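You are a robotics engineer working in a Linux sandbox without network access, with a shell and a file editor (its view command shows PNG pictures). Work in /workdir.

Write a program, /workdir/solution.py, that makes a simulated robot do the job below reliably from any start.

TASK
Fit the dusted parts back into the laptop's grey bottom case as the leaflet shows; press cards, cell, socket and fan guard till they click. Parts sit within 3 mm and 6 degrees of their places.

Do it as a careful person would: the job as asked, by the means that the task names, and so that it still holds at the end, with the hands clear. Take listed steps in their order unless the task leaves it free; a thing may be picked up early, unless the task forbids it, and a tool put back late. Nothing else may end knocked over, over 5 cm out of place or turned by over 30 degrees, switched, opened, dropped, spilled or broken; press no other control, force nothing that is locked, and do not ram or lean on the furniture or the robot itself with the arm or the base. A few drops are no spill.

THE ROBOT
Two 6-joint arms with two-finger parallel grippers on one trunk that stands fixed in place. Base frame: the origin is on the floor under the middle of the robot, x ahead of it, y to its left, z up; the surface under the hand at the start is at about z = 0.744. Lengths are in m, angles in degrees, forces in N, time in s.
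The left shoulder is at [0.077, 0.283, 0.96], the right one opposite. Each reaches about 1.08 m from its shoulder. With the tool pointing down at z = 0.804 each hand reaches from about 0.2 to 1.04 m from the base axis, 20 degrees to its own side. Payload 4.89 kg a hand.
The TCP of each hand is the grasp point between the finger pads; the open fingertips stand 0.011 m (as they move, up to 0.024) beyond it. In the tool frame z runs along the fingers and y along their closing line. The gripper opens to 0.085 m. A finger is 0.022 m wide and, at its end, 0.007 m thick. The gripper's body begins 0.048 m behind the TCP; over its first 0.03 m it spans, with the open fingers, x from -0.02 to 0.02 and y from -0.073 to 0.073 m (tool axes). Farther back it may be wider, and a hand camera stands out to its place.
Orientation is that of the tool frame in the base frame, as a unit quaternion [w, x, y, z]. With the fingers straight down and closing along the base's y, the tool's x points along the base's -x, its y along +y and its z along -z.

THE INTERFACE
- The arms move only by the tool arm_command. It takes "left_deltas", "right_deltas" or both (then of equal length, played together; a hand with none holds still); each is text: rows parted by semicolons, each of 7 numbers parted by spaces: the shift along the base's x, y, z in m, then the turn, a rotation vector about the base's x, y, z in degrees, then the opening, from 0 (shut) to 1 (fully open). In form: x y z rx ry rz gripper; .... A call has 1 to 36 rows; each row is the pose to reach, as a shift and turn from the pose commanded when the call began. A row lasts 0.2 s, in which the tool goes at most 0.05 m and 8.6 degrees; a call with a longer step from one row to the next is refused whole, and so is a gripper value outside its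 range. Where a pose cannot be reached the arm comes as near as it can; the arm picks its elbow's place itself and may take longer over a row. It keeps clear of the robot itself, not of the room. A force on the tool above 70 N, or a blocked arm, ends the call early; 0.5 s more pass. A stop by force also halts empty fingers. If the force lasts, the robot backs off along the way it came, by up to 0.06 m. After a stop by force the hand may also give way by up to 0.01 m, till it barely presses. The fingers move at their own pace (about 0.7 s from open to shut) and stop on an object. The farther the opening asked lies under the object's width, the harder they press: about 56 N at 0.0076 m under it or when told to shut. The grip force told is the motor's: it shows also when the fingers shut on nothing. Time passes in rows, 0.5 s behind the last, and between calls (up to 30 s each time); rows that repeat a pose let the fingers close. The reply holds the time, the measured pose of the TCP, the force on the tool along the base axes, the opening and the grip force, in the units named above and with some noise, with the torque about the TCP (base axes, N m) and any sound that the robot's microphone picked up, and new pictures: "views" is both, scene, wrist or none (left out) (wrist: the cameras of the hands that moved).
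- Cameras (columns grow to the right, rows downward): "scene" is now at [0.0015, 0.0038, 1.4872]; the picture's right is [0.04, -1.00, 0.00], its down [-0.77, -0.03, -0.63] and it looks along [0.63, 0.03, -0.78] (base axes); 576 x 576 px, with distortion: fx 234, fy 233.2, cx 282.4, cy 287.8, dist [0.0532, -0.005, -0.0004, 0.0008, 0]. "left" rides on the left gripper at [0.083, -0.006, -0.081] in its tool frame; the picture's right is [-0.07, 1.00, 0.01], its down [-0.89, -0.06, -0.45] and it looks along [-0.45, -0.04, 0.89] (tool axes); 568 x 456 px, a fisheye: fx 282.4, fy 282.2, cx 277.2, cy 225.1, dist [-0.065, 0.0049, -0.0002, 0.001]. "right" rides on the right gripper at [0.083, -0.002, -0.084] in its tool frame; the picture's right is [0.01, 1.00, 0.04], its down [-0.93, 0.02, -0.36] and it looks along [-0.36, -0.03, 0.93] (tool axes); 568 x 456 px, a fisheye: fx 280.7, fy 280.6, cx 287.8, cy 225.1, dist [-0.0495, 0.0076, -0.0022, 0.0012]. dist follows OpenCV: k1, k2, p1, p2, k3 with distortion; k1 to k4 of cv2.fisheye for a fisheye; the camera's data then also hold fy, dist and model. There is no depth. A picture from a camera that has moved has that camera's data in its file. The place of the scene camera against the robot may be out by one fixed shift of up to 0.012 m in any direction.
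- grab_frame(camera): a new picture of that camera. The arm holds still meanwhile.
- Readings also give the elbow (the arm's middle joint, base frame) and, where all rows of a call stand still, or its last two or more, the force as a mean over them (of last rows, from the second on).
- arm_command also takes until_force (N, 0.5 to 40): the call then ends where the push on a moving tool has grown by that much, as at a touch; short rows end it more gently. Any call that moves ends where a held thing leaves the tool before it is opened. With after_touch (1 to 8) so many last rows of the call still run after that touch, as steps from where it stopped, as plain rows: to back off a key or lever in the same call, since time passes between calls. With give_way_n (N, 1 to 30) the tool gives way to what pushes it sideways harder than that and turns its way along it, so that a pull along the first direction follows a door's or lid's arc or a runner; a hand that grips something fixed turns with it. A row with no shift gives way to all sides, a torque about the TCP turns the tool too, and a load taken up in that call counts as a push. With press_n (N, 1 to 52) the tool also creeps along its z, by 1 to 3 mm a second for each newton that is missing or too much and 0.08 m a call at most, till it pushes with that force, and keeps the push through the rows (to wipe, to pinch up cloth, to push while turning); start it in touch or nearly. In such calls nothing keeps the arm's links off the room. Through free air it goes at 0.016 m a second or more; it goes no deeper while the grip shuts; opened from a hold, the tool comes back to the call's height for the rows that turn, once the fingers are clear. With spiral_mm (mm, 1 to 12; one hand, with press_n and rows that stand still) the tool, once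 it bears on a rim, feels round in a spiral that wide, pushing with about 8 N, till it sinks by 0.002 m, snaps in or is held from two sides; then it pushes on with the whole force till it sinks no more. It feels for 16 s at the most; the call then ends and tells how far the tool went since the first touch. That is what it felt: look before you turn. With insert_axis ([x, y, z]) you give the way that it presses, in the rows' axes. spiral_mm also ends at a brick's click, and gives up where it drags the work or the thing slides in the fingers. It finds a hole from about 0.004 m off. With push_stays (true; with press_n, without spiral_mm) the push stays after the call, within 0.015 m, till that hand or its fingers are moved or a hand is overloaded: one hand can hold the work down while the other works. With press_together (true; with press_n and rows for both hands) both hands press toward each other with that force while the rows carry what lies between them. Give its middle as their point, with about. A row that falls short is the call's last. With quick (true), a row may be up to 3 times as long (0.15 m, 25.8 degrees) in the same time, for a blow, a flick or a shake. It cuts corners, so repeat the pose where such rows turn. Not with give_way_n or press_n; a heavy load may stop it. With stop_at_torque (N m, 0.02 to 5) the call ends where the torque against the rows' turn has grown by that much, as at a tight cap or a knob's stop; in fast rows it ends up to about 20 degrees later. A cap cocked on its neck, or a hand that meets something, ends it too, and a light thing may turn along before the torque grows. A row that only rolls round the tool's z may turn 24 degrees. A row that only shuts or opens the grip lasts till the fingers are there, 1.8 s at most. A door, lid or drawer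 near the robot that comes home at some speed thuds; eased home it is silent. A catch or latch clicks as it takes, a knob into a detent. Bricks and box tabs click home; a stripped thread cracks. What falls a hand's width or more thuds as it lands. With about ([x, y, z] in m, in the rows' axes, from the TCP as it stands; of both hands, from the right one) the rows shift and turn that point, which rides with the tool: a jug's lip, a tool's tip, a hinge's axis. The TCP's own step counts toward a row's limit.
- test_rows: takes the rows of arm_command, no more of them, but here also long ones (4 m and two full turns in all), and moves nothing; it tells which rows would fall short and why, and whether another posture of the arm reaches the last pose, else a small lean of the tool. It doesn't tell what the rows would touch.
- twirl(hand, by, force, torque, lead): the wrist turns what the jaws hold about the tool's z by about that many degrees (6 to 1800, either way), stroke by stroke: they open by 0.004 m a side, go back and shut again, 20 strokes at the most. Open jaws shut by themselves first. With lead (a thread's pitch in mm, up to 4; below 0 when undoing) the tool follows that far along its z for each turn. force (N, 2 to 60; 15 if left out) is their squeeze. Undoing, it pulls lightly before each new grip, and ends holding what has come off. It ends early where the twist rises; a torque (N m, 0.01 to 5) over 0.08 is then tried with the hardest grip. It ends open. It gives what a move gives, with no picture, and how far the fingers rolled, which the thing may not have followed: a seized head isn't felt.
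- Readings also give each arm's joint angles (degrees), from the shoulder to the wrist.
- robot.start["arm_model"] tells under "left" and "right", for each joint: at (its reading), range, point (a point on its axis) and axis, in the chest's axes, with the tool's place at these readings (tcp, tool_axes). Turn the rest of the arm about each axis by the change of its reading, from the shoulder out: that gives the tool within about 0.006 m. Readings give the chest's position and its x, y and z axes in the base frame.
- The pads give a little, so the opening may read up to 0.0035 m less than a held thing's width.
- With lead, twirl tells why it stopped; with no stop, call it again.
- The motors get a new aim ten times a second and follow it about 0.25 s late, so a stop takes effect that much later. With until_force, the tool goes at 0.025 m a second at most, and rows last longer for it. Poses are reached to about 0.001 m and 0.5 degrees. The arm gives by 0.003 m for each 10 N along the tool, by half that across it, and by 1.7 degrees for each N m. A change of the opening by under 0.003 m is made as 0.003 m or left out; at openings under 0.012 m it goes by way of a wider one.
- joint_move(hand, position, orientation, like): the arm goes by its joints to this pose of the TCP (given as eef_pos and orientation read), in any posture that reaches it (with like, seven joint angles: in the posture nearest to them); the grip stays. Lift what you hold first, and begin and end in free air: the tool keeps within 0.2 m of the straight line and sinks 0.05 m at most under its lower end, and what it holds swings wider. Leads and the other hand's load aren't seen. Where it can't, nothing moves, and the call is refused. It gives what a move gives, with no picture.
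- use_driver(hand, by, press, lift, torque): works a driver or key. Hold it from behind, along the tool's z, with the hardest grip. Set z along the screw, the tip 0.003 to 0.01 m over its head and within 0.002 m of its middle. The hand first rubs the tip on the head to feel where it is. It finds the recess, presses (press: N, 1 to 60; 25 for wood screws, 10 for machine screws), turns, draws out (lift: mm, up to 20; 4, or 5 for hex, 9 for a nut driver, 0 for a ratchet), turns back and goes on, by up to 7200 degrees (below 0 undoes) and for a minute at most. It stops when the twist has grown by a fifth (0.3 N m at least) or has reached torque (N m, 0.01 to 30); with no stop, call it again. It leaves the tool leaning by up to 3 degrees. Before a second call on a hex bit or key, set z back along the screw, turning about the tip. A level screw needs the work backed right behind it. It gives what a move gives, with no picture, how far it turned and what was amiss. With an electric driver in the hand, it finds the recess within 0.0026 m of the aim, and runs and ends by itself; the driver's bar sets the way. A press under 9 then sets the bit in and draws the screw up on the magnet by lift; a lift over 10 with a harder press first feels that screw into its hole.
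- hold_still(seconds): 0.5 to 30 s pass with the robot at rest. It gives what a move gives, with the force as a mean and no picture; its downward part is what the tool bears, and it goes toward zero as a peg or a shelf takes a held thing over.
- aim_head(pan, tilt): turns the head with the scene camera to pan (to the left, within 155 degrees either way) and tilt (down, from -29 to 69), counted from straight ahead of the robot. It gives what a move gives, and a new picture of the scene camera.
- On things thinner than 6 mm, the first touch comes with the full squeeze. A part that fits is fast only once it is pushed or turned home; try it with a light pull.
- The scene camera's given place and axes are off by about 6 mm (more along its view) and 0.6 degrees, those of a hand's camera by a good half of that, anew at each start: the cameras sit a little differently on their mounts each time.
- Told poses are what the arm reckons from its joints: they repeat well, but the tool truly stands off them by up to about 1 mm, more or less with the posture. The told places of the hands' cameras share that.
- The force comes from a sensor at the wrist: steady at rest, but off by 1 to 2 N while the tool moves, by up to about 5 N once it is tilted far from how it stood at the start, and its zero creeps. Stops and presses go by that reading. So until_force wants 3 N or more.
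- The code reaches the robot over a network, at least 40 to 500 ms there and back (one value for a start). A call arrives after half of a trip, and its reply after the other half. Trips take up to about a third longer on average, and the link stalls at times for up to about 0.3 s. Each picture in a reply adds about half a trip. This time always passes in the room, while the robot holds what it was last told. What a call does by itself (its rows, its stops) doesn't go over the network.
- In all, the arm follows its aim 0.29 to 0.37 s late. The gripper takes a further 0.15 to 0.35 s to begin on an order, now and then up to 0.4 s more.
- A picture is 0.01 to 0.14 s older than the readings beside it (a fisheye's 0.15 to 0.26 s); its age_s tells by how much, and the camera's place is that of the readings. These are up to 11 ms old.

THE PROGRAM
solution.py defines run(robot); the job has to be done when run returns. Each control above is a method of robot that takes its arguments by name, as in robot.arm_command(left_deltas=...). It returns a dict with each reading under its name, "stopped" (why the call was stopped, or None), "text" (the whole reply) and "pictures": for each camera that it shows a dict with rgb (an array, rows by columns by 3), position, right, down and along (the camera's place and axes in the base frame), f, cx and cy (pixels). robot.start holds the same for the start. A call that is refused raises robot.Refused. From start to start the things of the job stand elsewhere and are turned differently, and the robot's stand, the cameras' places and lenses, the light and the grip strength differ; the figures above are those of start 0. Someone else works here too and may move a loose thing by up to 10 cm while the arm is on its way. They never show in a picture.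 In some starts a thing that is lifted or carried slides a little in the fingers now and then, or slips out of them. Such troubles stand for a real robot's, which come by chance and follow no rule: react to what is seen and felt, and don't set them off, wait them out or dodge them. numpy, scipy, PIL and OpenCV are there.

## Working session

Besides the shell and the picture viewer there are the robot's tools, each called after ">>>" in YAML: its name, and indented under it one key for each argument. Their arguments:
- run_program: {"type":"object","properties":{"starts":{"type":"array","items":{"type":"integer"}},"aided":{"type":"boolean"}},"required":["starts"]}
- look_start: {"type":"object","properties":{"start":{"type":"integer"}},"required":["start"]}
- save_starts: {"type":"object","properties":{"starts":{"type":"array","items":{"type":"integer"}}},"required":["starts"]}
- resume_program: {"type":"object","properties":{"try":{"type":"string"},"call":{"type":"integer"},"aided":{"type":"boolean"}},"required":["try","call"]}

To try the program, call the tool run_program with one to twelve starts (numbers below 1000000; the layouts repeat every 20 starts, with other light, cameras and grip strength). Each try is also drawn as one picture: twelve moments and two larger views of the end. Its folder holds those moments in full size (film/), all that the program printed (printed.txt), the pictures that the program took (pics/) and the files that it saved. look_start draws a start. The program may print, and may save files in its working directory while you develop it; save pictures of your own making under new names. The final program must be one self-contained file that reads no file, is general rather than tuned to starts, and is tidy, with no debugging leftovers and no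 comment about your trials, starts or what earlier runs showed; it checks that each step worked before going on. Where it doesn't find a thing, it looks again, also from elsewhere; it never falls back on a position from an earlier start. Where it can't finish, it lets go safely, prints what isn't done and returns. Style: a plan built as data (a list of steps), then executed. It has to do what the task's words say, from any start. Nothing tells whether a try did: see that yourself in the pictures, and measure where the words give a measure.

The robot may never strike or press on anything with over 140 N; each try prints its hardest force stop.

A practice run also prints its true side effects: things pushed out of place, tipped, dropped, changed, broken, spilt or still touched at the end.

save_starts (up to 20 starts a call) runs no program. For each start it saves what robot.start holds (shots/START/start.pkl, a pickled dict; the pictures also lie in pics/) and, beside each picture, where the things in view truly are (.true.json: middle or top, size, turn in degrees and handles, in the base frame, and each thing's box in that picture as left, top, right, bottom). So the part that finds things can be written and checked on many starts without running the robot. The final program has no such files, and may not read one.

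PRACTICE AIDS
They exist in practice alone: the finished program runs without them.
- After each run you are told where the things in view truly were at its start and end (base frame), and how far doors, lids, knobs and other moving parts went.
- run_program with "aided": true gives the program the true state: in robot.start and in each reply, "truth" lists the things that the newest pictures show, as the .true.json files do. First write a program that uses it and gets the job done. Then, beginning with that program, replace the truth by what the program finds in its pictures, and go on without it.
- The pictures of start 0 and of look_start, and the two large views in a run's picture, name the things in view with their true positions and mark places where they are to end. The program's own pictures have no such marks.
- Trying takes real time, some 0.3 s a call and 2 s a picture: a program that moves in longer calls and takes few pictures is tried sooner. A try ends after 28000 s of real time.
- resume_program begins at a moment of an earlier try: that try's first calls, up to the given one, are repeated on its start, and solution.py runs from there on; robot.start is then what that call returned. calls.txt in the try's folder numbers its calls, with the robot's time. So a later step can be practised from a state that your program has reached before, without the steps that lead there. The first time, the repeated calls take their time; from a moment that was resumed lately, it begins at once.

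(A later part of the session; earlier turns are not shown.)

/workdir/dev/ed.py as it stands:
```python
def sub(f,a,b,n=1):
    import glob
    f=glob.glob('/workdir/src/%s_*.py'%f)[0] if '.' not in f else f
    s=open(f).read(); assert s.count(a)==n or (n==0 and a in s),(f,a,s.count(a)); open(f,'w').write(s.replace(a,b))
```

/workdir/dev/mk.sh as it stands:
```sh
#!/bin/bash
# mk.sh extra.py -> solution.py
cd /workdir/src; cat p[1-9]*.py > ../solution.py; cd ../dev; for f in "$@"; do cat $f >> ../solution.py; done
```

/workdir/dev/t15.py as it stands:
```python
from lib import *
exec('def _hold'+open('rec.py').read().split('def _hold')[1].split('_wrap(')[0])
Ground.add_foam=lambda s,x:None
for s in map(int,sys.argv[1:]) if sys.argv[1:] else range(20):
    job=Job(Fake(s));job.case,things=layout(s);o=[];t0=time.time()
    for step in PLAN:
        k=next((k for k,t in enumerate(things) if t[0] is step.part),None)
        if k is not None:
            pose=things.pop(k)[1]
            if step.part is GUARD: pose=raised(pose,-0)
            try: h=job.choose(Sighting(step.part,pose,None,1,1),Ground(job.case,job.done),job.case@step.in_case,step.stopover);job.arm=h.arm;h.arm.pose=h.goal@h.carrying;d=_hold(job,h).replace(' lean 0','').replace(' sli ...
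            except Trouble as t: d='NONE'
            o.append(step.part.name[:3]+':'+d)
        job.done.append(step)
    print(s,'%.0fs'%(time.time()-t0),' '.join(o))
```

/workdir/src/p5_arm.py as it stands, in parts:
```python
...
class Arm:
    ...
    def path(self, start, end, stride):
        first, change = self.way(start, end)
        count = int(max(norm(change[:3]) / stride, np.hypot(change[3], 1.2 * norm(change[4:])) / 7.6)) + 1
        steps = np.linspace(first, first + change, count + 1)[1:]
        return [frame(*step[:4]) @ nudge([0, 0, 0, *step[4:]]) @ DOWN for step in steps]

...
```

```bash
cd /workdir/src; sed -n 1,330p p7*.py
```

```text
# --------------------------------------------------------------------------------------------- job

ATTEMPTS = 10
CLEARANCE = 27.0                # the height over the case's floor at which things are carried
CALIBRATION_VIEWS = [(40, 22, 250, 0), (120, -8, 230, -70), (120, 22, 290, -40), (40, -8, 290, -80),
                     (-40, 22, 220, -70), (-120, -8, 290, -40), (-120, 22, 230, -40), (-40, -8, 250, 0)]
SIDE_VIEWS = [(65, 0, 0), (40, 45, 0), (40, -45, 0), (0, 55, 0), (0, -55, 0), (-45, 0, 0)]
SEARCHES = [(0, False, 3, 0), (17, False, 3, 0), (0, True, 3, 0), (0, True, 6, 45)]
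FEELERS = [(0, 0)] + ring(1.3, 6)[::2] + ring(1.3, 6)[1::2]


class Ground:
    """How high things stand on the bench and what colour they are, as far as that is known."""
    PITCH, REACH = 0.5, 700

    def __init__(self, case, fitted):
        self.case = case
        self.heights = np.full((int(2 * self.REACH / self.PITCH) + 1,) * 2, TABLE_TOP, np.float32)
        self.colours = np.zeros(self.heights.shape, np.uint8)
        things = [(FITTINGS, np.eye(4)), (CASE, np.eye(4)), *((step.part, step.in_case) for step in fitted)]
        tops = [(apply(pose, np.insert(solid.outline, 2, solid.top, 1)), NAMES.index(solid.colour))
                for shape, pose in things for solid in shape.solids]
        for top, colour in sorted(tops, key=lambda entry: entry[0][0, 2]):
            cv2.fillConvexPoly(self.heights, self.cells(top), top[0, 2])
            if colour:
                cv2.fillConvexPoly(self.colours, self.cells(top), colour)

    def cells(self, places):
        return np.int32((np.clip(places[..., :2], -self.REACH, self.REACH) + self.REACH) / self.PITCH + 0.5)

    def at(self, places):
        cells = self.cells(places)
        return self.heights[cells[..., 1], cells[..., 0]]

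    def overlap(self, points):
        """How far the points have to rise to be clear of everything."""
        places = apply(inv(self.case), points)
        return max(0.0, np.max(self.at(places) - places[:, 2]))

    def rules_out(self, shape, pose, depth=np.inf):
        """Whether all of the shape's colours are there without it, or it would be sunk in by more than this depth."""
        (points, colours), pose = shape.patches, inv(self.case) @ pose
        columns, rows = self.cells(apply(pose, points)).T
        alike = norm(RGB[self.colours[rows, columns]] - RGB[colours]) < 60
        return (all(alike[colours == colour].mean() > 0.5 for colour in set(colours))
                or self.heights[rows, columns].min() - pose[2, 3] > depth)

    def bed(self, part, pose):
        """The height of what a part in the case lies flat on, or None if it may lean on something."""
        heights = self.at(apply(inv(self.case) @ pose, part.patches[0] * (0.9, 0.9, 0)))
        return heights[0] if np.ptp(heights) == 0 and 0 <= heights[0] > (pose - self.case)[2, 3] - 5 else None

    def settled(self, part, pose, pictures):
        """The pose, laid flat if it seems to sink into its bed or to float over it."""
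        bed, lowest = self.bed(part, pose), apply(inv(self.case) @ pose, part.hull)[:, 2].min()
        if bed is None or abs(lowest - bed) < 1.5:
            return pose
        return fit(part, frame(*pose[:2, 3], self.case[2, 3] + bed, yaw_of(pose)), pictures, (3, 3, 0.1, 0.2, 0.2, 5), 4)[0]

    def resting(self, part, pose):
        return raised(pose, self.overlap(apply(pose, part.hull)))

    def add_foam(self, sighting):
        """Takes whatever else shows on the tray round a part, or holds it up, for one of the foam blocks."""
        x, y, z = (inv(self.case) @ sighting.pose)[:3, 3]
        places = level_grid(frame(x, y, z), min(2 * sighting.part.radius + 40, 130), 1)
        points, picture = apply(self.case, places.reshape(-1, 3)), sighting.picture
        strange = likeness(picture.tones(points), BARE_TRAY, shade=0.9) < 0.45
        strange[strange] = picture.shows(points[strange], [(sighting.part, sighting.pose)])
        strange = cv2.morphologyEx(np.uint8(strange).reshape(places.shape[:2]), cv2.MORPH_OPEN, np.ones((3, 3)))
        beneath = np.all(abs(places - (x, y, z)) < 9, -1) & (0 < z < FOAM_TOP)
        for cell in self.cells(places[((strange > 0) | beneath) & (self.at(places) == TRAY_FLOOR)]):
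            cv2.circle(self.heights, cell, 1, z if 0 < z < FOAM_TOP else FOAM_TOP, -1)


@dataclass
class Sighting:
    part: Part
    pose: np.ndarray
    picture: Picture
    clarity: float          # how well its edges showed
    in_view: bool           # else it was only glimpsed at a picture's edge


@dataclass
class Hold:
    """One way for an arm to hold a part on its way to a goal."""
    arm: Arm
    grip: Grip
    lean: float
    taking: np.ndarray      # the tool's pose on the part as it lies
    carrying: np.ndarray    # the same once the fingers have turned the part square to them
    goal: np.ndarray
    short: float            # how much too high the fingers will come down on something when they take it
    stand: float            # the same at the goal


class Job:
    def __init__(self, robot):
        self.robot = robot
        self.arms = [Arm(robot, "left"), Arm(robot, "right")]
        self.case = None
        self.views = {}
        self.done = []
        self.case_lost = self.board_lifted = self.drawn = False
        self.last_seen = None   # where the part in work was last
        self.snags = []         # tool poses that didn't work out for it

    # Moving about

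    def use(self, arm):
        if arm is not self.arm:
            self.arm.park()
            self.arm = arm
            self.case[2, 3] = arm.floor or self.case[2, 3]

    def intrusion(self, points):
        """How far the points reach into the room that the leaflet may take behind the case."""
        _, back, up = apply(inv(self.case), points).T
        return max(0.0, np.max(back - 145 - 0.55 * up))

    def aloft(self, pose, hull, least=0.0):
        return raised(pose, max(least, self.case[2, 3] + CLEARANCE - apply(pose, hull)[:, 2].min()))

    def travel(self, target, hull, **options):
        """Takes the hand to a pose, over the parts and in front of the leaflet."""
        arm, poses = self.arm, []
        ends = self.aloft(arm.pose, hull), self.aloft(target, hull)
        route = arm.path(*ends, 0.9 * options.get("stride", 45))
        allowances = np.linspace(*(self.intrusion(apply(end, hull)) for end in ends), len(route) + 1)
        for pose, allowed in zip(route[:-1], allowances[1:]):
            pose = frame(*self.case[:3, 1] * min(0, allowed - self.intrusion(apply(pose, hull)))) @ self.aloft(pose, hull)
            inward = unit((arm.base - pose[:3, 3]) * (1, 1, 0))
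            poses.append(frame(*inward * max(0, 5 - arm.posture(pose).spare_length) * 1.2) @ pose)
        stopped = arm.move(ends[0], *poses, ends[1], target, **options)
        if stopped:
            raise Trouble(stopped)
        if norm(offset(target, arm.pose)) > 12:
            self.snags.append(target)
            raise Trouble("the arm didn't get there")

    def look(self, spot, height, turn=None, lean=0, slant=10):
        """A picture from this high over a spot. At turn 0 the camera is on the robot's side of the hand."""
        arm, hull = self.arm, self.arm.hull(WIDE)
        twist = twist_and_swing(arm.pose)[0] if turn is None else yaw_of(self.case) + 90 + turn
        options = [(stray + 3 * self.intrusion(apply(pose, hull)), pose)
                   for pose, stray in arm.viewpoints(spot, height, twist, lean, slant) if arm.reaches(pose, 15)]
        if not options:
            raise Trouble(f"the {arm.side} camera can't get there")
        self.travel(cheapest(options), hull, opening=WIDE, rest=3)
        return arm.picture()

    def approach(self, goal, hull, **options):
        """Ends above the goal, with one picture from there and one from beside it."""
        over, pictures = self.aloft(goal, hull, 18), []
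        sides = [frame(*apply(frame(yaw=twist_and_swing(over)[0]), shift)) @ over for shift in SIDE_VIEWS]
        beside = min(sides, key=lambda pose: self.intrusion(apply(pose, hull)) + 1e3 * (not self.arm.reaches(pose)))
        for pose in (beside, over):
            self.travel(pose, hull, rest=3, **options)
            pictures.append(self.arm.picture())
        return pictures

    # Finding things

    def fitted_besides(self, shape):
        return [(step.part, self.case @ step.in_case) for step in self.done if step.part is not shape]

    def seat(self, step, pictures, covers=()):
        """Where the part belongs, by pictures of its host. The case may have slid since it was last seen."""
        known = self.case @ step.in_case @ inv(frame(*step.seat))
        covers = [*covers, *self.fitted_besides(step.host)]
        doubt = 3, 3, 0.1, 0.02, 0.02, 1.5
        seen, score, _ = fit(step.host, known, pictures, doubt, 8, covers)
        if score < 0.45:
            seen, score, _ = best_fit(fit(step.host, known @ frame(x, y), pictures, doubt, 10, covers)
                                      for x, y in itertools.product((0, -7, 7), repeat=2))
        if score < 0.45 and step.host is MAINBOARD:
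            lifted, better, _ = best_fit(fit(MAINBOARD, raised(known, height), pictures, (3, 3, 3, 2, 2, 1.5), 8, covers)
                                         for height in (0, 3, 6))
            if better > score + 0.08:
                seen, score, self.board_lifted = lifted, better, not PLAN[0].sits(lifted, known)
        self.case_lost = score < 0.3
        if self.case_lost:
            raise Trouble(f"the {step.host.name} isn't where it was")
        x, y, _, _, _, turn = offset(self.case, seen @ inv(known) @ self.case)
        self.case = self.case @ frame(x, y, 0, turn)
        return seen @ frame(*step.seat)

    def survey(self, arm, wider=0):
        self.use(arm)
        side = -np.sign(arm.base[1])
        self.views[arm] = [self.look(apply(self.case, (side * x, y, 0)), 230, 0, slant=5)
                           for x, y in ((80, 50), (80, -150 - wider), (330 + wider, -150 - wider), (330 + wider, 50))]
        return self.views[arm]

    def find_tray(self):
        for pan in (None, 0, 30, -30):
            reply = self.robot.start if pan is None else self.robot.aim_head(pan=pan, tilt=42)
            scene = Picture(reply["pictures"]["scene"], Lens())
            score, pose = Overview([scene], frame(800, 0, 750, -90), (1500, 800), 6).search(TRAY)[0]
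            if score > 0.4:
                return pose
        raise Trouble("the tray isn't to be seen")

    def prepare(self):
        """Finds the case, and learns how each hand's camera sits."""
        self.case = self.find_tray()
        for arm in self.arms[::-1]:
            side = -np.sign(arm.base[1])
            pictures = self.survey(arm) + [self.look(apply(self.case, (side * x, y, 10)), 160, turn, lean, 10 + lean)
                                           for turn, lean, x, y in CALIBRATION_VIEWS]
            calibrate(pictures, apply(self.case, (side * 250, -40, 10)), 340, 0.55)
            grey = np.median(pictures[0].flattened(level_grid(self.case, 150, 4))[0], (0, 1))
            arm.lens.gain = np.float32(grey.mean() / grey)
            self.find_case(pictures[:2])

    def find_case(self, pictures):
        """Measures the case, then touches its floor to tie the camera's heights to the fingertips."""
        arm = self.arm
        found = Overview(pictures, self.case, (480, 380), 2).search(CASE)
        rough = next((pose for _, pose in found if abs(wrap(yaw_of(pose) - yaw_of(self.case))) < 30), self.case)
        self.case, score, _ = best_fit(fit(CASE, raised(rough, height), pictures, (5, 5, 8, 0.02, 0.02, 2), 10)
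                                       for height in range(-20, 21, 8))
        if score < 0.35:
            raise Trouble("the case isn't to be seen")
        touch = Grip((-20, -55, 0), 0, 30).tool()
        pictures = pictures[:1] + self.approach(self.case @ touch, arm.hull(30), opening=30)
        self.case = levelled(fit(CASE, self.case, pictures, (3, 3, 3, 0.02, 0.02, 1))[0])
        arm.move(raised(self.case @ touch, 5))
        if arm.move(raised(self.case @ touch, -4), stride=0.8, until_force=3):
            error = np.clip((arm.pose - self.case @ touch)[2, 3], -2, 2)
            arm.lens.mount = frame(*pictures[-1].told[2, :3] * error) @ arm.lens.mount
            self.case = raised(self.case, error)
        arm.floor = self.case[2, 3]

    def follow_case(self):
        """Looks round for the case if it is no longer where it was; once the mainboard is in, that shows better."""
        if self.case_lost:
            shape, place = (MAINBOARD, PLAN[0].in_case) if PLAN[0] in self.done else (CASE, np.eye(4))
            pictures = [self.look(apply(self.case, (x, 20, 0)), 230, 0) for x in (-70, 70)]
            pose, score, _ = best_fit(
                fit(shape, frame(*rough[:2, 3], (self.case @ place)[2, 3], yaw_of(rough)), pictures, (5, 5, 0.1, 0.02, 0.02, 3), 10)
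                for _, rough in Overview(pictures, self.case @ place, (640, 500), 2).search(shape))
            if score > 0.25:
                self.case, self.case_lost = levelled(pose @ inv(place)), False

    def candidates(self, step, faces, overview, count, slant=0):
        """The likeliest (face, pose) of the part, other than where its twin is already fitted."""
        taken = [self.case @ other.in_case for other in self.done if other.part is step.part]
        ground = Ground(self.case, self.done)
        found = [(score, face, pose) for face in faces for score, pose in overview.search(face, count + 8, slant)
                 if all(norm((pose - place)[:2, 3]) > 10 for place in taken) and not ground.rules_out(face, pose)]
        return [entry[1:] for entry in sorted(found, key=lambda entry: -entry[0])[:count]]

    def inspect(self, step, faces, place):
        """Takes a close look for the part round this place. Gives a Sighting, or None."""
        size, spot = step.part.radius, np.r_[place[:2, 3], self.case[2, 3] + 6]
        self.use(min(self.arms, key=lambda arm: norm(arm.base - spot) - 150 * (arm is self.arm)))
        pictures = [self.look(spot, 130 + 0.7 * size, slant=slant) for slant in (3, 28)]
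        ground, best, sighting = Ground(self.case, self.done), 0.0, None
        for height, steep, count, slant in SEARCHES[:None if step.part is CELL else -1]:
            if best > 0.1:
                break
            overview = Overview(pictures, raised(frame(*spot), height), 2 * size + 130, np.clip(size / 35, 0.8, 2))
            for face, rough in (entry for face in faces for entry in self.candidates(step, [face], overview, count, slant)):
                pose, edges, _ = measure(face, rough, pictures, steep)
                score = edges * np.sqrt(colour_match(face, pose, pictures)) * face.test(pose, pictures)
                in_view = all(picture.shows(apply(pose, face.patches[0])).mean() > 0.45 for picture in pictures)
                margin = (score - face.least) * (1 if in_view else 0.1)
                if margin > best and not ground.rules_out(face, pose, 3.5):
                    best, sighting = margin, Sighting(face, ground.settled(face, pose, pictures), pictures[0], edges, in_view)
        return sighting

    def way_round(self, part, pose):
        """Looks at the part's sides from two opposite corners for its mark."""
        corner = (yaw_of(pose) - yaw_of(self.case)) % 90
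        pictures = [self.look(pose[:3, 3], 140, corner + turn, slant=42) for turn in (45, -135)]

        def lightness(option):
            points = apply(option, part.mark)
            picture = max(pictures, key=lambda picture: unit(picture.eye - points.mean(0)) @ option[:3, 1])
            return np.percentile(picture.tones(points)[:, 0], 30)

        return max((pose @ frame(yaw=360 * n / part.folds) for n in range(part.folds)), key=lightness)

    def places_to_look(self, step):
        """Where the part may be, the likeliest first, each with the faces that it may show there."""
        upright, every = [step.part], [step.part, *step.part.fallen]
        if self.last_seen is not None:
            yield every, self.last_seen
            spot = np.r_[self.last_seen[:2, 3], self.case[2, 3] + 6]
            nearby = Overview([self.look(spot, 240, slant=0)], frame(*spot), 420, 1.3)
            yield from ((every, pose) for _, pose in self.candidates(step, every, nearby, 3))
        for wider, faces, count in ((None, upright, 2), (0, upright, 3), (None, every, 3), (90, every, 5)):
            if wider is not None:
                for arm in sorted(self.arms, key=lambda arm: arm is not self.arm):
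                    self.survey(arm, wider)
            bench = Overview(sum(self.views.values(), []), self.case @ frame(0, -40, 6), (1140, 570), 1.5)
            faces = faces if self.last_seen is None else every
            yield from ((faces, pose) for _, pose in self.candidates(step, faces, bench, count))

    def find(self, step):
        for faces, place in self.places_to_look(step):
            sighting = self.inspect(step, faces, place)
            if sighting and not sighting.in_view:
                sighting = self.inspect(step, faces, sighting.pose)
            if sighting and sighting.in_view:
                if sighting.part.mark is not None:
                    sighting.pose = self.way_round(sighting.part, sighting.pose)
                self.last_seen = sighting.pose
                return sighting
        return None

    # Choosing a hold

    def awkwardness(self, arm, tool, opening):
        """What speaks against working with the tool at this pose; infinite if the arm can't."""
        camera_height = apply(tool, arm.camera)[2] - self.case[2, 3]
        if camera_height < 36 or tool[2, 2] > -0.2 or not arm.reaches(raised(tool, 30)):
            return np.inf
        if arm.posture(tool).wrist_height < self.case[2, 3] + 95:
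            return np.inf
        cost = np.interp(camera_height, (36, 50, 100), (60, 25, 0)) + self.intrusion(apply(tool, arm.hull(opening))) / 3
        for snag in self.snags:
            apart, leaned = norm((tool - snag)[:2, 3]), norm((tool - snag)[:3, 2])
            if apart < 40 and abs(tool[:3, 1] @ snag[:3, 1]) > 0.9:
                cost += 10 + 40 * np.exp(-(apart / 7) ** 2 - (leaned / 0.3) ** 2)
        return cost
```

```bash
cd /workdir/src; sed -n 330,620p p7*.py; cat ../dev/rec.py ../dev/drop.py ../dev/lg.py
```

```text
    def best_hold(self, sighting, goal, ground, lowest, best):
        """The hold that best suits both where the part lies and the goal, as (cost, hold), unless the one given costs less."""
        part, pose = sighting.part, sighting.pose
        ways = [(grip.cost + 0.7 * max(abs(lean) - grip.lean, 3 * (grip.lean - abs(lean))) + 6 * abs(cant) + 5 * abs(share),
                 grip, lean, share * grip.play, cant)
                for grip in part.grips for lean in range(-60, 61, 4) for cant in (0, -3, 3, -6, 6)
                for share in ((0, -0.5, 0.5, -1, 1) if grip.play else (0,))]
        for least, grip, lean, slide, cant in sorted(ways, key=lambda way: way[0]):
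            if least >= lowest:
                break
            square, canted = grip.tool(lean, slide), grip.tool(lean, slide, cant)
            if abs((goal @ square)[2, 1]) > 0.2:
                continue
            stand = ground.overlap(apply(goal @ square, hand_room(grip.width, RELEASE_GAP)))
            for taking in (turn @ canted for turn in part.like_turns):
                short = ground.overlap(apply(pose @ taking, hand_room(grip.width, FINGER_GAP)))
                cramped = least + 5 * stand + 8 * short + 70 * (short > grip.spare_depth(lean) - 0.3)
                for arm, flip in itertools.product(self.arms, (frame(), frame(yaw=180))) if cramped < lowest else ():
                    ends = pose @ taking @ flip, raised(goal @ square @ flip, stand)
                    cost = cramped + 3 * (arm is not self.arm) + sum(self.awkwardness(arm, end, grip.width) for end in ends)
                    if cost < lowest:
                        cost += (norm(arm.way(arm.pose, ends[0])[1]) + norm(arm.way(*ends)[1])) / 100
                    if cost < lowest:
                        best, lowest = Hold(arm, grip, lean, taking @ flip, square @ flip, goal, short, stand), cost
        return lowest, best

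    def choose(self, sighting, ground, seat, stopover):
        """How to take the part: to its seat if that goes well, else to the stopover, rolling it if it has fallen over."""
        part, yaws, stopover = sighting.part, stopover.yaws, self.case @ frame(stopover.x, stopover.y)
        rolled = (ground.resting(part, stopover @ frame(yaw=yaw, roll=part.roll)) for yaw in yaws)
        cost, hold = np.inf, None
        for goal in rolled if part.roll else [seat]:
            cost, hold = self.best_hold(sighting, goal, ground, cost, hold)
        goal = ground.resting(part, stopover @ frame(yaw=180 if part.roll else 0))
        if all(norm(offset(goal, sighting.pose @ turn)) > 25 for turn in part.like_turns):
            cost, hold = self.best_hold(sighting, goal, ground, cost - 50, hold)
        if hold is None:
            raise Trouble("it is out of reach")
        return hold

    # Handling a part

    def near_case(self, sighting):
        places = apply(inv(self.case) @ sighting.pose, sighting.part.surround)
        return np.any(np.all(abs(places[:, :2]) < CASE_SIZE / 2 + 4, 1))

    def draw_clear(self, sighting, ground):
        """Draws a hemmed-in part to where the fingers have room. Tells whether it did."""
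        part, pose = sighting.part, sighting.pose
        sole = apply(pose, np.linspace(part.hull[[0, 2, 6, 4]], part.hull[[2, 6, 4, 0]], 40).reshape(-1, 3) * 0.95)
        rooms = [apply(pose @ grip.tool(), hand_room(grip.width, 2 * FINGER_GAP)) + (0, 0, grip.spare_depth(grip.lean))
                 for grip in part.grips]
        roomy = [(x, y, 0) for x, y in [(0, 0)] + ring(8, 12) + ring(16, 12) + ring(28, 24)
                 if any(ground.overlap(room + (x, y, 0)) < 0.5 for room in rooms)]
        shift = next((shift for shift in roomy if ground.overlap(np.vstack(np.linspace(sole, sole + shift, 15))) < 1.5), None)
        if shift is None or (0, 0, 0) in roomy:
            return False
        self.touch(on_top(part.height), pose)
        self.arm.move(frame(*shift) @ self.arm.pose, stride=2, press_n=4)
        self.arm.move(raised(self.arm.pose, 18), stride=6)
        return True

    def came_along(self, before, after, covers):
        """Whether the case or the mainboard shows in its place in the first picture and not in the second."""
        for host, pose in [(CASE, self.case), *(entry for entry in self.fitted_besides(CASE) if entry[0] is MAINBOARD)]:
            _, scores, counts = zip(*(fit(host, pose, [picture], (1, 1, 0.1, 0.02, 0.02, 0.3), 4,
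                                          [*covers, *self.fitted_besides(host)]) for picture in (before, after)))
            if min(counts) > 80 and scores[1] < 0.8 * scores[0] - 0.09:
                return True
        return False

    def pick(self, sighting, hold):
        """Grips the part and lifts it. Gives its pose on the tool."""
        arm, width, pose = hold.arm, hold.grip.width, sighting.pose
        self.use(arm)
        pictures = self.approach(pose @ hold.taking, arm.hull(width + FINGER_GAP), opening=width + FINGER_GAP)
        pose, score, _ = fit(sighting.part, pose, pictures, (1.5, 1.5, 1, 0.7, 0.7, 3), 7)
        if score < min(0.45, 0.6 * sighting.clarity):
            raise Trouble("it has been moved")
        goal = pose @ hold.taking
        self.snags.append(goal)
        arm.move(pose @ raised(hold.taking, 14))
        for _ in range(3):
            if arm.move(goal, stride=2.5, until_force=4) or (arm.pose - goal)[2, 3] < 0.6:
                break
        if (arm.pose - goal)[2, 3] > max(hold.grip.spare_depth(hold.lean), hold.short + 1.2):
            raise Trouble("something is in the fingers' way")
        arm.move(opening=width - (LIGHT_SQUEEZE if sighting.part.height < 4 else FIRM_SQUEEZE))
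        if not (arm.holding and -3.6 < arm.width - width < 1.5):
            raise Trouble("the fingers missed it")
        error = offset(goal, arm.pose) * (1, 0, 1, 0, 1, 0)
        if arm.move(raised(arm.pose, 15), stride=5, until_force=15) or arm.move(opening=width - FIRM_SQUEEZE) or not arm.holding:
            raise Trouble("it didn't come up")
        covers = [(sighting.part, pose), (sighting.part, raised(pose, 15))]
        if self.near_case(sighting) and self.came_along(pictures[-1], arm.picture(), covers):
            raise Trouble("the fingers have caught hold of the laptop as well")
        self.snags.pop()
        return inv(hold.carrying @ nudge(error))

    def in_hand(self, part, hold, held, pictures):
        """The part's pose on the tool. It may have slid, sunk or swung between the fingers."""
        pictures, tip = [picture.in_tool_frame() for picture in pictures], frame(z=fingertip(hold.grip.width))
        sag = 2 if part.radius > 60 else 0.7
        pose, score, count = fit(part, held, pictures, (0.7, 0.25, 0.25, sag, 2 * sag, 0.7), 6, pivot=tip)
        if score < 0.5 or norm(offset(held, pose) / (1, 1, 1, 2, 2, 2)) > 1:
            slips = [tip @ frame(x, 0, z, 0, swing) @ inv(tip) for x in (0, -4, 4) for z in (0, 2) for swing in (0, -12, 12)]
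            other = best_fit(fit(part, slip @ held, pictures, (3, 0.25, 1.5, sag, 6, 0.7), 8, pivot=tip) for slip in slips)
            pose, score, count = other if other[1] > score + 0.06 else (pose, score, count)
        if score < 0.3 and count > 50:
            raise Trouble("it has shifted in the fingers")
        return pose

    def lower(self, goal):
        """Comes straight down towards the goal till something is touched. Tells how high over it that was."""
        if not self.arm.move(raised(goal, 10), stride=5, until_force=6):
            self.arm.move(raised(goal, -3), stride=1.3, until_force=4)
        return (self.arm.pose - goal)[2, 3]

    def place(self, step, hold, held, hull):
        """Sets the part into its seat, feeling round for it where it comes down on a pin or bracket."""
        arm, seat, stops = hold.arm, hold.goal, []
        for feelers in (FEELERS[:1], FEELERS):
            pictures = self.approach(arm.eased(seat @ inv(held), seat[:3, 3]), hull, stride=30)
            held = self.in_hand(step.part, hold, held, pictures)
            for picture in pictures:
                picture.riders.append((step.part, held))
            seat = self.seat(step, pictures)
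            goal = arm.eased(seat @ inv(held), seat[:3, 3])
            for shift in feelers:
                height = self.lower(frame(*shift) @ goal)
                if height < max(step.slack, hold.stand + 1.5) or not arm.holding:
                    return
                stops.append((height, frame(*shift) @ goal))
                arm.move(raised(arm.pose, 4))
        self.lower(cheapest(stops))

    def set_down(self):
        """Lowers what the hand holds till it is borne by something."""
        arm = self.arm
        if arm.holding:
            arm.move(raised(arm.pose, self.case[2, 3] + TABLE_TOP - arm.pose[2, 3]), stride=2, until_force=4)

    def let_go(self):
        self.arm.move(opening=self.arm.width + RELEASE_GAP)
        self.arm.move(raised(self.arm.pose, 18), stride=6)

    def transfer(self, step, sighting):
        """Moves the part. If it went to its seat, gives the tool's pose on it, else None."""
        seat, ground = self.case @ step.in_case, Ground(self.case, self.done)
        ground.add_foam(sighting)
        self.drawn = not self.drawn and ground.bed(sighting.part, sighting.pose) == 0 and self.draw_clear(sighting, ground)
        if self.drawn:
            return None
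        hold = self.choose(sighting, ground, seat, step.stopover)
        held = self.pick(sighting, hold)
        hull = np.vstack([hold.arm.hull(hold.grip.width), apply(held, sighting.part.hull)])
        for arm in self.arms:
            arm.clicked = False
        try:
            if hold.goal is seat:
                self.place(step, hold, held, hull)
            else:
                self.travel(self.aloft(hold.goal @ inv(held), hull), hull, stride=30)
                self.set_down()
        finally:
            self.last_seen = hold.arm.pose @ held
        self.let_go()
        return hold.carrying if hold.goal is seat else None

    def check(self, step, tool):
        """Looks at the part in its seat. Gives its pose and the seat's."""
        part, expected = step.part, self.case @ step.in_case
        pictures = self.approach(expected @ tool, self.arm.hull(WIDE), opening=WIDE)
        seat = self.seat(step, pictures, [(part, expected)])
        pose, score, _ = fit(part, seat, pictures, (3, 3, 3, 3, 3, 4), 7)
        if score < 0.5:
            pose, score, _ = measure(part, seat, pictures)
        if score < 0.42 or not (part.press or part.test(pose, pictures)):
            raise Trouble("it isn't in its seat")
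        return pose, seat

    def touch(self, places, pose):
        """Sets the fingertips down on a part, at the one of its places that is easiest to reach."""
        options = []
        for arm, grip, flip, lean in itertools.product(self.arms, places, (0, 180), range(-20, 21, 4)):
            goal = levelled(pose) @ grip.tool(lean) @ frame(yaw=flip)
            effort = abs(lean) + 8 * (arm is not self.arm) + norm(arm.way(arm.pose, goal)[1]) / 100
            options.append((effort + self.awkwardness(arm, goal, grip.width) / 2, (arm, grip, goal)))
        arm, grip, goal = cheapest(options)
        self.use(arm)
        self.travel(raised(goal, 6), arm.hull(grip.width), opening=grip.width, rest=2)
        arm.move(raised(goal, -9), stride=2, until_force=4)

    def bed_board(self):
        """Rubs the mainboard back down over its pins if it has been seen to stand on one."""
        if self.board_lifted:
            self.board_lifted = False
            self.touch([Grip(HEAT_SINK, 90)], raised(self.case @ PLAN[0].in_case, 6))
            circles = ring(2, 8) + ring(3.5, 12) + [(0, 0)]
            self.arm.move(*(frame(*shift) @ self.arm.pose for shift in circles), press_n=7)
            self.arm.move(raised(self.arm.pose, 18), stride=6)

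    def press(self, part, pose):
        """Pushes down on the part, harder bit by bit, till it clicks."""
        self.touch(part.press, pose)
        arm, pushed = self.arm, np.zeros(3)
        while not arm.clicked and arm.force[2] < 55 and pushed[2] > -40:
            push = np.r_[np.clip(arm.force[:2] * 0.15, -1, 1), -3 if arm.force[2] < 42 else -1.5]
            pushed += push
            stopped = arm.move(frame(*push) @ arm.pose)
            if stopped and "left the tool" not in stopped:
                break
        arm.move(frame(*-pushed) @ arm.pose, frame(*-pushed) @ raised(arm.pose, 12), stride=8)

    def clicked(self):
        return any(arm.clicked for arm in self.arms)

    def finish(self, step, tool):
        """Checks the part in its seat, and presses it home if it is one that clicks."""
        if step.part.press and self.clicked():
            return
        pose, seat = self.check(step, tool)
        if not step.sits(pose, seat, 1.5 if step.part.press else 1):
            raise Trouble("it doesn't sit right")
        if step.part.press:
            self.press(step.part, pose)
            if not self.clicked():
                raise Trouble("it didn't click")

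    def attempt(self, step, sighting):
        """One go at bringing the part home. Tells whether it is."""
        upright = sighting.part is step.part
        if upright and not step.part.press and step.sits(sighting.pose, self.case @ step.in_case):
            return True
        tool = self.transfer(step, sighting)
        if tool is not None:
            self.finish(step, tool)
        return tool is not None

    def carry_out(self, step):
        self.last_seen, self.snags = None, []
        if step in self.done:
            self.done.remove(step)
            self.last_seen = self.case @ step.in_case
        for _ in range(ATTEMPTS):
            try:
                self.follow_case()
                if self.case_lost:
                    break
                self.bed_board()
                sighting = self.find(step)
                if sighting is None:
                    print(f"The {step.part.name} isn't to be seen.")
                    break
                if self.attempt(step, sighting):
                    self.done.append(step)
                    return
            except Trouble as trouble:
                print(f"The {step.part.name}: {trouble}.")
                self.set_down()
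                self.let_go()
        raise Trouble(f"the {step.part.name} couldn't be fitted")

    def review(self):
        """Looks over the finished case. Gives the steps whose parts no longer seem to sit right."""
        pictures = [self.look(spot, 180, 0) for spot in apply(self.case, corners((0, -10, 0), 200, 110))]
        doubtful = []
        for step in (step for step in PLAN if step.loose):
            seat = self.seat(step, pictures)
            pose, score, _ = fit(step.part, seat, pictures, (3, 3, 3, 3, 3, 4), 7, self.fitted_besides(step.part))
            if score < 0.35 or not step.sits(pose, seat, 1.35):
                doubtful.append(step)
        self.bed_board()
        return doubtful


def run(robot):
    job = Job(robot)
    try:
        job.prepare()
        for step in PLAN:
            job.carry_out(step)
        for step in job.review():
            job.carry_out(step)
    except Trouble as trouble:
        print(f"Stopped: {trouble}. Not fitted:", ", ".join(step.part.name for step in PLAN if step not in job.done))
    job.arm.park()

import pickle, time, sys
np.set_printoptions(precision=2, suppress=True, linewidth=200)
_picture = Arm.picture
_count = [0]
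def _rec_picture(self):
    p = _picture(self)
    p.n = _count[0]; _count[0] += 1
    with open('pics.pkl', 'ab') as f:
        pickle.dump(dict(png=cv2.imencode('.png', p.rgb)[1], told=p.told, focal=p.focal, middle=p.middle, dist=p.dist, side=self.side, tool=self.pose, width=self.width,
                         mount=self.lens.mount, gain=self.lens.gain), f)
    return p
Arm.picture = _rec_picture
def LOG(*a):
    with open('log.txt', 'a') as f: print(*a, file=f)
def _f(v): return ' '.join('%.2f'%x for x in np.ravel(v))
_move = Arm.move
_calls=[0]
def _rec_move(self, *targets, **kw):
    want = targets[-1] if targets else self.pose
    r = _move(self, *targets, **kw)
    extra = {k: v for k, v in self.reply.items() if not k.startswith(('left', 'right', 'chest', 'head', 'stopped')) and k not in ('text', 'pictures', 'truth', 'time_s', 'stopped')}
    if len(targets) < 2 or r:
        e = Rotation.from_matrix(self.pose[:3,:3] @ want[:3,:3].T).as_rotvec(degrees=True)
        LOG('   mv t%.0f' % self.reply['time_s'], self.side[0], {k: (round(v,1) if isinstance(v,float) else v) for k, v in kw.items() if k not in ('rest', 'stride')}, 'z %.1f' % self.pose[2,3], 'err', _f((self.pose - want)[:3, 3]), '|', _f(e), 'F', np.round(self.force,1), 'w %.1f' % self.width,
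            'g %.0f' % self.reply[self.side + '_finger_force'], ('STOP' if 'as was asked' in r else r) if r else '', extra or '')
    if kw.get('press_n') or kw.get('spiral_mm') or r:
        with open('texts.txt', 'a') as f: print(kw, [l for l in self.reply['text'].split('\n') if not l.startswith(('left_', 'right_', 'chest', 'head'))], file=f)
    return r
Arm.move = _rec_move
_fit = fit
_depth = [0]
def fit(shape, pose, pictures, doubt, *a, **kw):
    r = _fit(shape, pose, pictures, doubt, *a, **kw)
    who = sys._getframe(1).f_code.co_name
    if not _depth[0] and not who.startswith(('<','steadi')):
        LOG('  fit', who, shape.name, 'pics', [p.n for p in pictures], 'moved', _f(offset(pose, r[0])), 'score %.2f n %d' % r[1:3])
        with open('fits.pkl', 'ab') as f: pickle.dump((who, shape.name, [(p.n, inv(p.pose) @ r[0]) for p in pictures], r[1]), f)
    return r
_measure = measure
def measure(shape, rough, pictures, *a, **kw):
    _depth[0] += 1
    r = _measure(shape, rough, pictures, *a, **kw)
    _depth[0] -= 1
    LOG('  measure', shape.name, 'pics', [p.n for p in pictures], 'at', np.round(r[0][:3,3],1), 'yaw %.1f tilt %.1f' % (yaw_of(r[0]), tilt_of(r[0])), 'e %.2f c %.2f' % (r[1], colour_match(shape, r[0], pictures)))
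    with open('fits.pkl', 'ab') as f: pickle.dump(('measure', shape.name, [(p.n, inv(p.pose) @ r[0]) for p in pictures], r[1]), f)
    return r
def _wrap(name, show):
    inner = getattr(Job, name)
    def outer(self, *a, **kw):
        try: r = inner(self, *a, **kw)
        except Trouble as t:
            LOG(' TROUBLE', name, t); raise
        s = show(self, a, r)
        if s: LOG(' ' + name.upper(), s)
        return r
    setattr(Job, name, outer)
def _hold(j, r):
    at = (inv(frame(*r.grip.at, r.grip.across - 90)) @ r.carrying)[0, 3] - (inv(frame(*r.grip.at, r.grip.across - 90)) @ r.grip.tool(r.lean))[0, 3]
    return '%s w%d lean %d slide %.0f' % (r.arm.side[0], r.grip.width, r.lean, at) + (' SHORT%.1f' % r.short) * int(r.short > r.grip.spare_depth(r.lean)) + (' stand%.1f' % r.stand) * int(r.stand > 0.5) + ' camlow' * int(apply(r.goal @ r.carrying, r.arm.camera)[2] - j.case[2, 3] < 90) + ' RELAY' * int(min(norm((j.case @ frame(*s[:2]) - r.goal)[:2, 3]) for s in (BATTERY_BAY, BATTERY_LABEL)) < 5)
_wrap('choose', lambda j, a, r: _hold(j, r))
_wrap('find_case', lambda j, a, r: 'floor %.2f mount %s' % (j.arm.floor, _f(offset(np.eye(4), j.arm.lens.mount))))
_wrap('find', lambda j, a, r: r and '%s at %s tilt %.0f' % (r.part.name, np.round((inv(j.case) @ r.pose)[:3, 3]), tilt_of(r.pose)))
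_wrap('draw_clear', lambda j, a, r: str(r))
_wrap('attempt', lambda j, a, r: None)
class _Counter:
    def __init__(s, robot): s.robot, s.start, s.n = robot, robot.start, 0
    def __getattr__(s, k):
        f = getattr(s.robot, k)
        if k == 'Refused': return f
        def g(**kw):
            s.n += 1
            return f(**kw)
        return g
def _pic_state(p): return dict(rgb=p.rgb, told=p.told, focal=p.focal, middle=p.middle, dist=p.dist, fisheye=p.fisheye, hand=p.hand, n=p.n)
def save_state(job, name):
    pickle.dump(dict(case=job.case, done=[PLAN.index(s) for s in job.done], arm=job.arms.index(job.arm),
                     arms=[{k: v for k, v in a.__dict__.items() if k not in ('robot', 'lens', 'reply')} for a in job.arms], lens=[a.lens.__dict__ for a in job.arms],
                     views={job.arms.index(a): [_pic_state(p) for p in v] for a, v in job.views.items()}), open('state_%s.pkl' % name, 'wb'))
    LOG(' STATE', name, 'call', job.robot.n)
def load_state(robot, path):
    d = pickle.load(open(path, 'rb')); job = Job.__new__(Job); job.robot = robot; job.arms = []
    for a, l in zip(d['arms'], d['lens']):
        A = Arm.__new__(Arm); A.__dict__.update(a); A.robot = robot; A.lens = Lens(); A.lens.__dict__.update(l); A.reply = robot.start; job.arms.append(A)
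    job.case, job.arm = d['case'], job.arms[d['arm']]
    shapes = {s.name: s for s in globals().values() if isinstance(s, Shape)}
    job.done = [PLAN[k] for k in d.get('done',[])]; job.views = {}; job.snags = []; job.last_seen = None; job.board_lifted = job.case_lost = job.drawn = False
    for k, v in d['views'].items():
        job.views[job.arms[k]] = []
        for r in v:
            p = Picture.__new__(Picture); p.__dict__.update(r); p.lens = job.arms[k].lens; p.riders = [(gripper_shape(85), np.eye(4))]; job.views[job.arms[k]].append(p)
    return job
_carry_out = Job.carry_out
def _carry_out_saving(self, step):
    try: _carry_out(self, step); ok = True
    except Trouble: ok = False
    LOG(' FIT_PART %s %s t=%.0f' % (step.part.name, ok, self.arm.reply['time_s']))
    if isinstance(self.robot, _Counter): save_state(self, str(PLAN.index(step)))
    if not ok: raise Trouble('failed')
Job.carry_out = _carry_out_saving
_prepare = Job.prepare
def _prepare_saving(self):
    _prepare(self)
    if isinstance(self.robot, _Counter): save_state(self, 'p')
Job.prepare = _prepare_saving
_run = run
def run(robot): _run(_Counter(robot))
# lets go of each part once in mid-carry; carries on after failures
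_travel=Job.travel;_dropped=set();_rng=[None]
DROP=globals().get('DROP',range(16))
def _drop_travel(self,target,hull,**kw):
    k=_cur[0]
    if self.arm.holding and kw.get('stride')==30 and k not in _dropped and k in DROP:
        _dropped.add(k);arm=self.arm
        route=arm.path(self.aloft(arm.pose,hull),self.aloft(target,hull),27);n=_rng[0].integers(1,len(route)+1)
        arm.move(self.aloft(arm.pose,hull),*route[:n],stride=30)
        arm.move(frame(*unit((route[-1]-route[0])[:3,3])*30)@arm.pose,stride=10,opening=arm.width+8)
        raise Trouble('DROPPED')
    return _travel(self,target,hull,**kw)
Job.travel=_drop_travel;_cur=[None]
def run(robot):
    _rng[0]=np.random.default_rng(int(robot.start['pictures']['left']['rgb'].sum()))
    job=Job(_Counter(robot));job.prepare();bad=0
    import builtins
    globals()['print']=lambda *a,**k: builtins.print(*a,**k) if k else None
    for k,step in enumerate(PLAN):
        _cur[0]=k
        try: job.carry_out(step)
        except Trouble:
            builtins.print('FAILED',step.part.name);bad+=1
            if k==0 or bad>2: break
    if not bad:
        for step in job.review(): builtins.print('review',step.part.name);job.carry_out(step)
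    job.arm.park()
import sys,re,glob,numpy as np
# lg.py RUN [part ...|bad] : one compact line per part
for d in sorted(glob.glob('/workdir/runs/%s*'%sys.argv[1])):
  txt=open(d+'/log.txt').read()
  print('==',d.split('/')[-1],len(re.findall('FIT_PART .* True',txt)),'fitted',(re.findall(r'mv t(\d+)',txt) or ['?'])[-1],'s')
  for b in txt.split(' STATE'):
    m=re.search(r'FIT_PART (.*) (True|False)',b);name=m.group(1) if m else 'x'
    if len(sys.argv)>2 and not any(a in name or (a=='bad' and (b.count('TROUBLE attempt')>b.count('DROPPED') or 'False t=' in b or 'DRAW_CLEAR True' in b or 'RELAY' in b or 'force on the' in b or b.count('measure')>25 and 0)) for a in sys.argv[2:]): continue
    o=[];best=None;state='find_case'
    for l in b.split('\n')[1:]:
        if l.startswith('  measure'):
            e,c=map(float,re.search(r' e (\S+) c (\S+)',l).groups());n=re.search(r'\[(\d+),',l).group(1)
            if best and best[0]==n: best[1].append(e*c**.5);o.pop()
            else: best=(n,[e*c**.5])
            o.append('see#%s '%n+'/'.join('%d'%(100*v) for v in sorted(best[1])[::-1][:2]))
            continue
        best=None
        if l.startswith('  fit'):
            w=l.split()[1];v=np.array(re.search(r'moved (.*) score',l).group(1).split(),float);sc=float(re.search(r'score (\S+)',l).group(1));n=re.search(r'\[(\d+)',l).group(1)
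            big=abs(v[:3]).max()>.9 or abs(v[3:]).max()>2.5
            if w=='check' or big or sc<.45: o.append('%s#%s'%(w[:4],n)+'(%.1f %.1f %.1f%s)'%(*v[:3],' r%.0f,%.0f,%.0f'%tuple(v[3:]) if abs(v[3:]).max()>2 else '')+('s%d'%(sc*100) if sc<.6 else ''))
            state=w
        elif 'CHOOSE' in l: o.append(re.sub(r' (lean|slide|cant) -?0\b| flip \d+','',l[8:]))
        elif l.startswith(' FIND ') and ('bad' in sys.argv or 'TROUBLE' in b): o.append('@'+re.sub(r' +',' ',l[6:]).replace(name+' at ','').replace(' tilt 0','').replace('.',''))
        elif ' mv ' in l:
            e=np.array(re.search(r'err (.*) \|',l).group(1).split(),float);F=np.array(re.search(r'F \[(.*?)\]',l).group(1).split(),float)
            if "'until_force': 4" in l:
                if state=='seat': o.append('v%.1f'%(e[2]-3))
                elif 'STOP' in l and state=='pick': o.append('b%.1f'%e[2])
            elif "'until_force': 3" in l and state=='find_case': o.append('touch%.1f'%(e[2]-4))
            elif 'until_force' in l and 'STOP' in l: o.append('GUARD%.1f'%e[2])
            if 'heard' in l: o.append(re.search(r"heard': '(.*?)'",l).group(1)+'@%.0f/%.0f'%(F[2],np.hypot(*F[:2])))
            if 'stopped' in l: o.append('!'+l[l.index('):')+2:][:28])
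        elif 'TROUBLE attempt' in l or 'TROUBLE find' in l: o.append('**'+l[9:58].replace('attempt ','')+'**')
        elif 'STEADI' in l or 'DRAW_CLEAR True' in l: o.append(l.strip().replace('STEADINESS ','').replace('0.',''))
        elif 'FIND_CASE' in l: o.append(l[11:23])
        elif 'FIT_PART' in l: o.append(l.split()[-1]+(' FAILED' if 'False' in l else ''))
    if o: print(name[:7],':',re.sub(r'(see#\S+ \S+ )((?:see#\S+ \S+ ){2,})(see#)',lambda m:m[1]+'..%d more.. '%m[2].count('#')+m[3],' '.join(o)).replace('stopped in row','').replace('! the held thing left the too ','').replace("something is in the fingers' way",'blocked'))
```

```bash
cd /workdir/runs; ls | tail -20; cat 050*/log.txt 039*/log.txt | grep -o ' g [0-9]*' | sort -k2 -n | uniq -c | awk '{printf "%s:%s ", $3,$1}'; cd ../dev; timeout 500 python t15.py | tail -30
```

```text
044_start128
045_start112
046_start115
047_start115
048_start115
049_start115
050_start140
050_start141
050_start142
050_start143
050_start144
050_start145
050_start146
050_start147
050_start148
050_start149
050_start150
050_start151
051_start149
052_start149
0:3048 1:62 2:20 3:9 4:7 5:3 6:4 7:5 8:1 9:1 10:1 11:1 12:3 13:2 15:27 16:6 17:34 18:42 19:4 20:12 21:58 22:123 23:55 24:84 25:31 26:19 27:15 28:109 29:35 30:123 31:93 32:82 33:14 34:63 35:12 36:37 37:93 38:51 39:22 40:26 41:18 42:4 43:40 44:49 45:3 46:8 47:12 48:9 49:19 50:21 51:18 52:77 53:76 54:55 55:23 56:63 57:48 58:116 59:36 60:75 61:23 62:14 63:39 64:48 65:60 66:25 67:16 68:76 69:3 70:21 71:24 72:53 73:14 74:25 75:33 76:22 77:8 78:6 79:7 80:24 81:17 82:38 83:11 84:48 85:2 86:30 87:84 88:45 89:43 90:20 91:3 92:13 93:6 94:47 95:5 96:5 97:3 0 1s mai:lw26 pro:lw35L-24 fan:lw54 fan:lw58 hea:lw14stand0.7 mem:lw68L-24stand0.6 mem:lw30L24stand2.5 fla:lw22L-24 wir:lw30L-24 soc:rw14L-8S-7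 por:rw36 dis:rw4 bat:rw54 spe:rw56 spe:rw56
1 2s mai:lw26 pro:lw35L-24 fan:lw54 fan:lw58 hea:lw14stand0.7 mem:lw68L-24stand0.6 mem:lw30L24stand2.5 cel:lw20L-16stand3.3 fla:lw22L-24 wir:lw30L-24 soc:rw14 por:rw36 dis:rw4 bat:rw54 spe:rw56 spe:rw56
2 2s mai:lw26 pro:lw35L-24 fan:lw54 fan:lw58 hea:lw14L12stand2.0 mem:lw68L-24stand0.6 mem:lw30L24stand2.5 cel:rw20L-8stand4.2 fla:lw22L-24 wir:lw30L-24 soc:rw18L-4 por:rw36 dis:rw4 bat:rw54 spe:rw56 spe:rw56
3 1s mai:rw26 pro:rw35L-24 fan:rw54 fan:rw58 hea:rw14L-4S4stand1.5 mem:rw30L24stand2.5 mem:rw30L-24stand2.5 cel:rw20stand4.8 fla:rw22L24 wir:lw30L-24 soc:rw18 por:rw36 dis:rw4 bat:rw54 spe:rw56 spe:rw56
4 2s mai:lw26 pro:lw35L-24 fan:lw54 fan:lw58 hea:lw14stand0.7 mem:lw68L-24stand0.6 mem:lw30L24stand2.5 cel:lw20L-16stand3.3 fla:lw22L-24 wir:lw30L-24 soc:rw18 por:rw36 dis:rw4 bat:rw54 spe:rw56S4 spe:rw56
5 3s mai:lw26L-16RELAY pro:lw35L-24 fan:lw54L12 fan:lw58L12 hea:lw14L44stand3.0 mem:rw68L-24stand0.6camlow mem:rw30L-24stand2.5 cel:rw20L-12stand3.9 fla:rw42L-24stand2.5 wir:rw30L-24 soc:rw18L-8S4 por:rw36 dis:rw4L8 bat:rw54 spe:rw56 spe:rw56
6 1s mai:lw26L4 pro:lw35L-24 fan:lw54 hea:lw14L16stand2.0 mem:lw68L-28S8 mem:lw30L24stand2.5 fla:lw22L-24S5 wir:lw30L-24 soc:rw18L-8 por:rw36 dis:rw4 bat:rw54 spe:rw56 spe:rw56
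7 2s mai:lw26L4 pro:lw35L-24 fan:lw54 fan:lw58 mem:lw68L-24S8 mem:lw30L24stand2.5 cel:rw20L-8stand4.2 fla:rw22L-24 wir:rw30L-24 soc:rw18 por:rw36 dis:rw4 bat:rw54 spe:rw56 spe:rw56
8 2s mai:lw26 pro:lw35L-24 fan:lw54 fan:lw58 hea:lw14L12stand2.0 mem:lw68L-24S8 mem:lw30L24stand2.5 cel:rw20stand4.8 fla:rw22L24 wir:lw30L-24 soc:rw18 por:rw36 dis:rw4 bat:rw54 spe:rw56 spe:rw56
9 2s mai:lw26 pro:lw35L-24 fan:lw54 fan:lw58 hea:lw14stand0.7 mem:lw68L-24stand0.6 mem:lw30L24stand2.5 cel:lw20L8stand4.2 fla:lw22L-24 wir:lw30L-24 soc:rw18 por:rw36 dis:rw4 bat:rw54 spe:rw56 spe:rw56
10 2s mai:lw26 pro:rw35L-24 fan:rw54 fan:rw58 hea:lw14stand0.7 mem:lw68L-24stand0.6 mem:lw30L24stand2.5 cel:rw20stand4.8 fla:rw42L-24stand2.5 wir:lw30L-24 soc:rw18 por:rw36 dis:rw4 bat:rw54 spe:rw56 spe:rw56
11 2s mai:lw26 pro:lw35L-24 fan:lw54 fan:lw58 hea:lw14stand0.7 mem:rw68L24 mem:rw30L-24stand2.5 cel:rw20stand4.8 fla:rw22L24 wir:rw30L-24 soc:rw18 por:rw36 dis:rw4 bat:rw54 spe:rw56 spe:rw56
12 2s mai:lw26 pro:lw35L-24 fan:lw54 fan:lw58 hea:lw14stand0.7 mem:lw68L-24stand0.6 mem:lw30L24stand2.5 cel:lw20L8stand4.2 fla:lw22L-24 wir:lw30L-24 soc:rw18 por:rw36 dis:rw4 bat:rw54 spe:rw56 spe:rw56
13 1s mai:lw26 pro:rw35L24 fan:rw54 fan:rw58 hea:rw14stand0.7 mem:rw68L24 mem:rw30L24stand2.5 cel:rw20stand4.8 fla:rw22L24 wir:rw30L-24 soc:rw18 por:rw36 dis:rw4 bat:rw54 spe:rw56 spe:rw56
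14 2s mai:lw26 pro:lw35L-24 fan:lw54 hea:lw14stand0.7 mem:lw68L-24stand0.6 mem:lw30L24stand2.5 cel:lw20L-8stand4.2 fla:lw22L-24 wir:lw30L-24 soc:rw18 por:rw36 dis:rw4 bat:rw54 spe:rw56 spe:rw56
15 1s mai:lw26 pro:lw35L-24 fan:lw54 fan:lw58 hea:lw14stand0.7 mem:lw68L-24stand0.6 mem:lw30L24stand2.5 cel:lw20L-16stand3.3 fla:lw22L-24 wir:lw30L-24 soc:rw18L-4 por:rw36 dis:rw4 bat:rw54 spe:rw56 spe:rw56
16 2s mai:lw26 pro:lw35L-24 fan:lw54 fan:lw58 hea:lw14stand0.7 mem:lw68L-24stand0.6 mem:lw30L24stand2.5 cel:rw20L-8stand4.2 fla:lw22L-24 wir:lw30L-24 soc:rw14L-12S7 por:rw36 dis:rw4 bat:rw54 spe:rw56 spe:rw56
17 2s mai:lw26 pro:lw35L-24 fan:lw54 fan:lw58 hea:lw14S-8stand0.7 mem:lw68L-24stand0.6 mem:lw30L24stand2.5 cel:rw20stand4.8 fla:lw22L-24 wir:lw30L-24 soc:rw18 por:rw36 dis:rw4 bat:rw54 spe:rw56 spe:rw56
18 1s mai:lw26L8 pro:lw35L-24 fan:lw54 fan:lw58 hea:lw14L28stand2.3 mem:rw68L-24stand0.6 mem:rw30L24stand2.5 cel:rw20stand4.8 fla:rw22L-24 wir:rw30L-24 soc:rw18 por:rw36 dis:rw4 bat:rw54 spe:rw56 spe:rw56
19 2s mai:lw26 pro:rw35L-24 fan:lw54 fan:lw58 hea:lw14L24S-4stand2.2 mem:lw68L-24stand0.6 mem:lw30L24stand2.5 cel:rw20stand4.8 fla:rw22L-24 wir:rw30L-24 soc:rw18 por:rw36 dis:rw4 bat:rw54 spe:rw56 spe:rw56
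```

```bash
cd /workdir/dev; python - <<'E'
from ed import sub
sub('p7','''        if not (arm.holding and -3.6 < arm.width - width < 1.5):''','''        if not -3.6 < arm.width - width < 1.5:''')
sub('p7','''SEARCHES = [(0, False, 3, 0), (17, False, 3, 0), (0, True, 3, 0), (0, True, 6, 45)]''','''# The passes of a close search: height, whether the part may lie steeply, number of candidates, slant of its outline
SEARCHES = [(0, False, 3, 0), (17, False, 3, 0), (0, True, 3, 0), (0, True, 6, 45)]''')
E
./mk.sh rec.py; python -c "
import sys; sys.path.insert(0,'/workdir'); import solution"; cat ed.py
```

```text
def sub(f,a,b,n=1):
    import glob
    f=glob.glob('/workdir/src/%s_*.py'%f)[0] if '.' not in f else f
    s=open(f).read(); assert s.count(a)==n or (n==0 and a in s),(f,a,s.count(a)); open(f,'w').write(s.replace(a,b))
```

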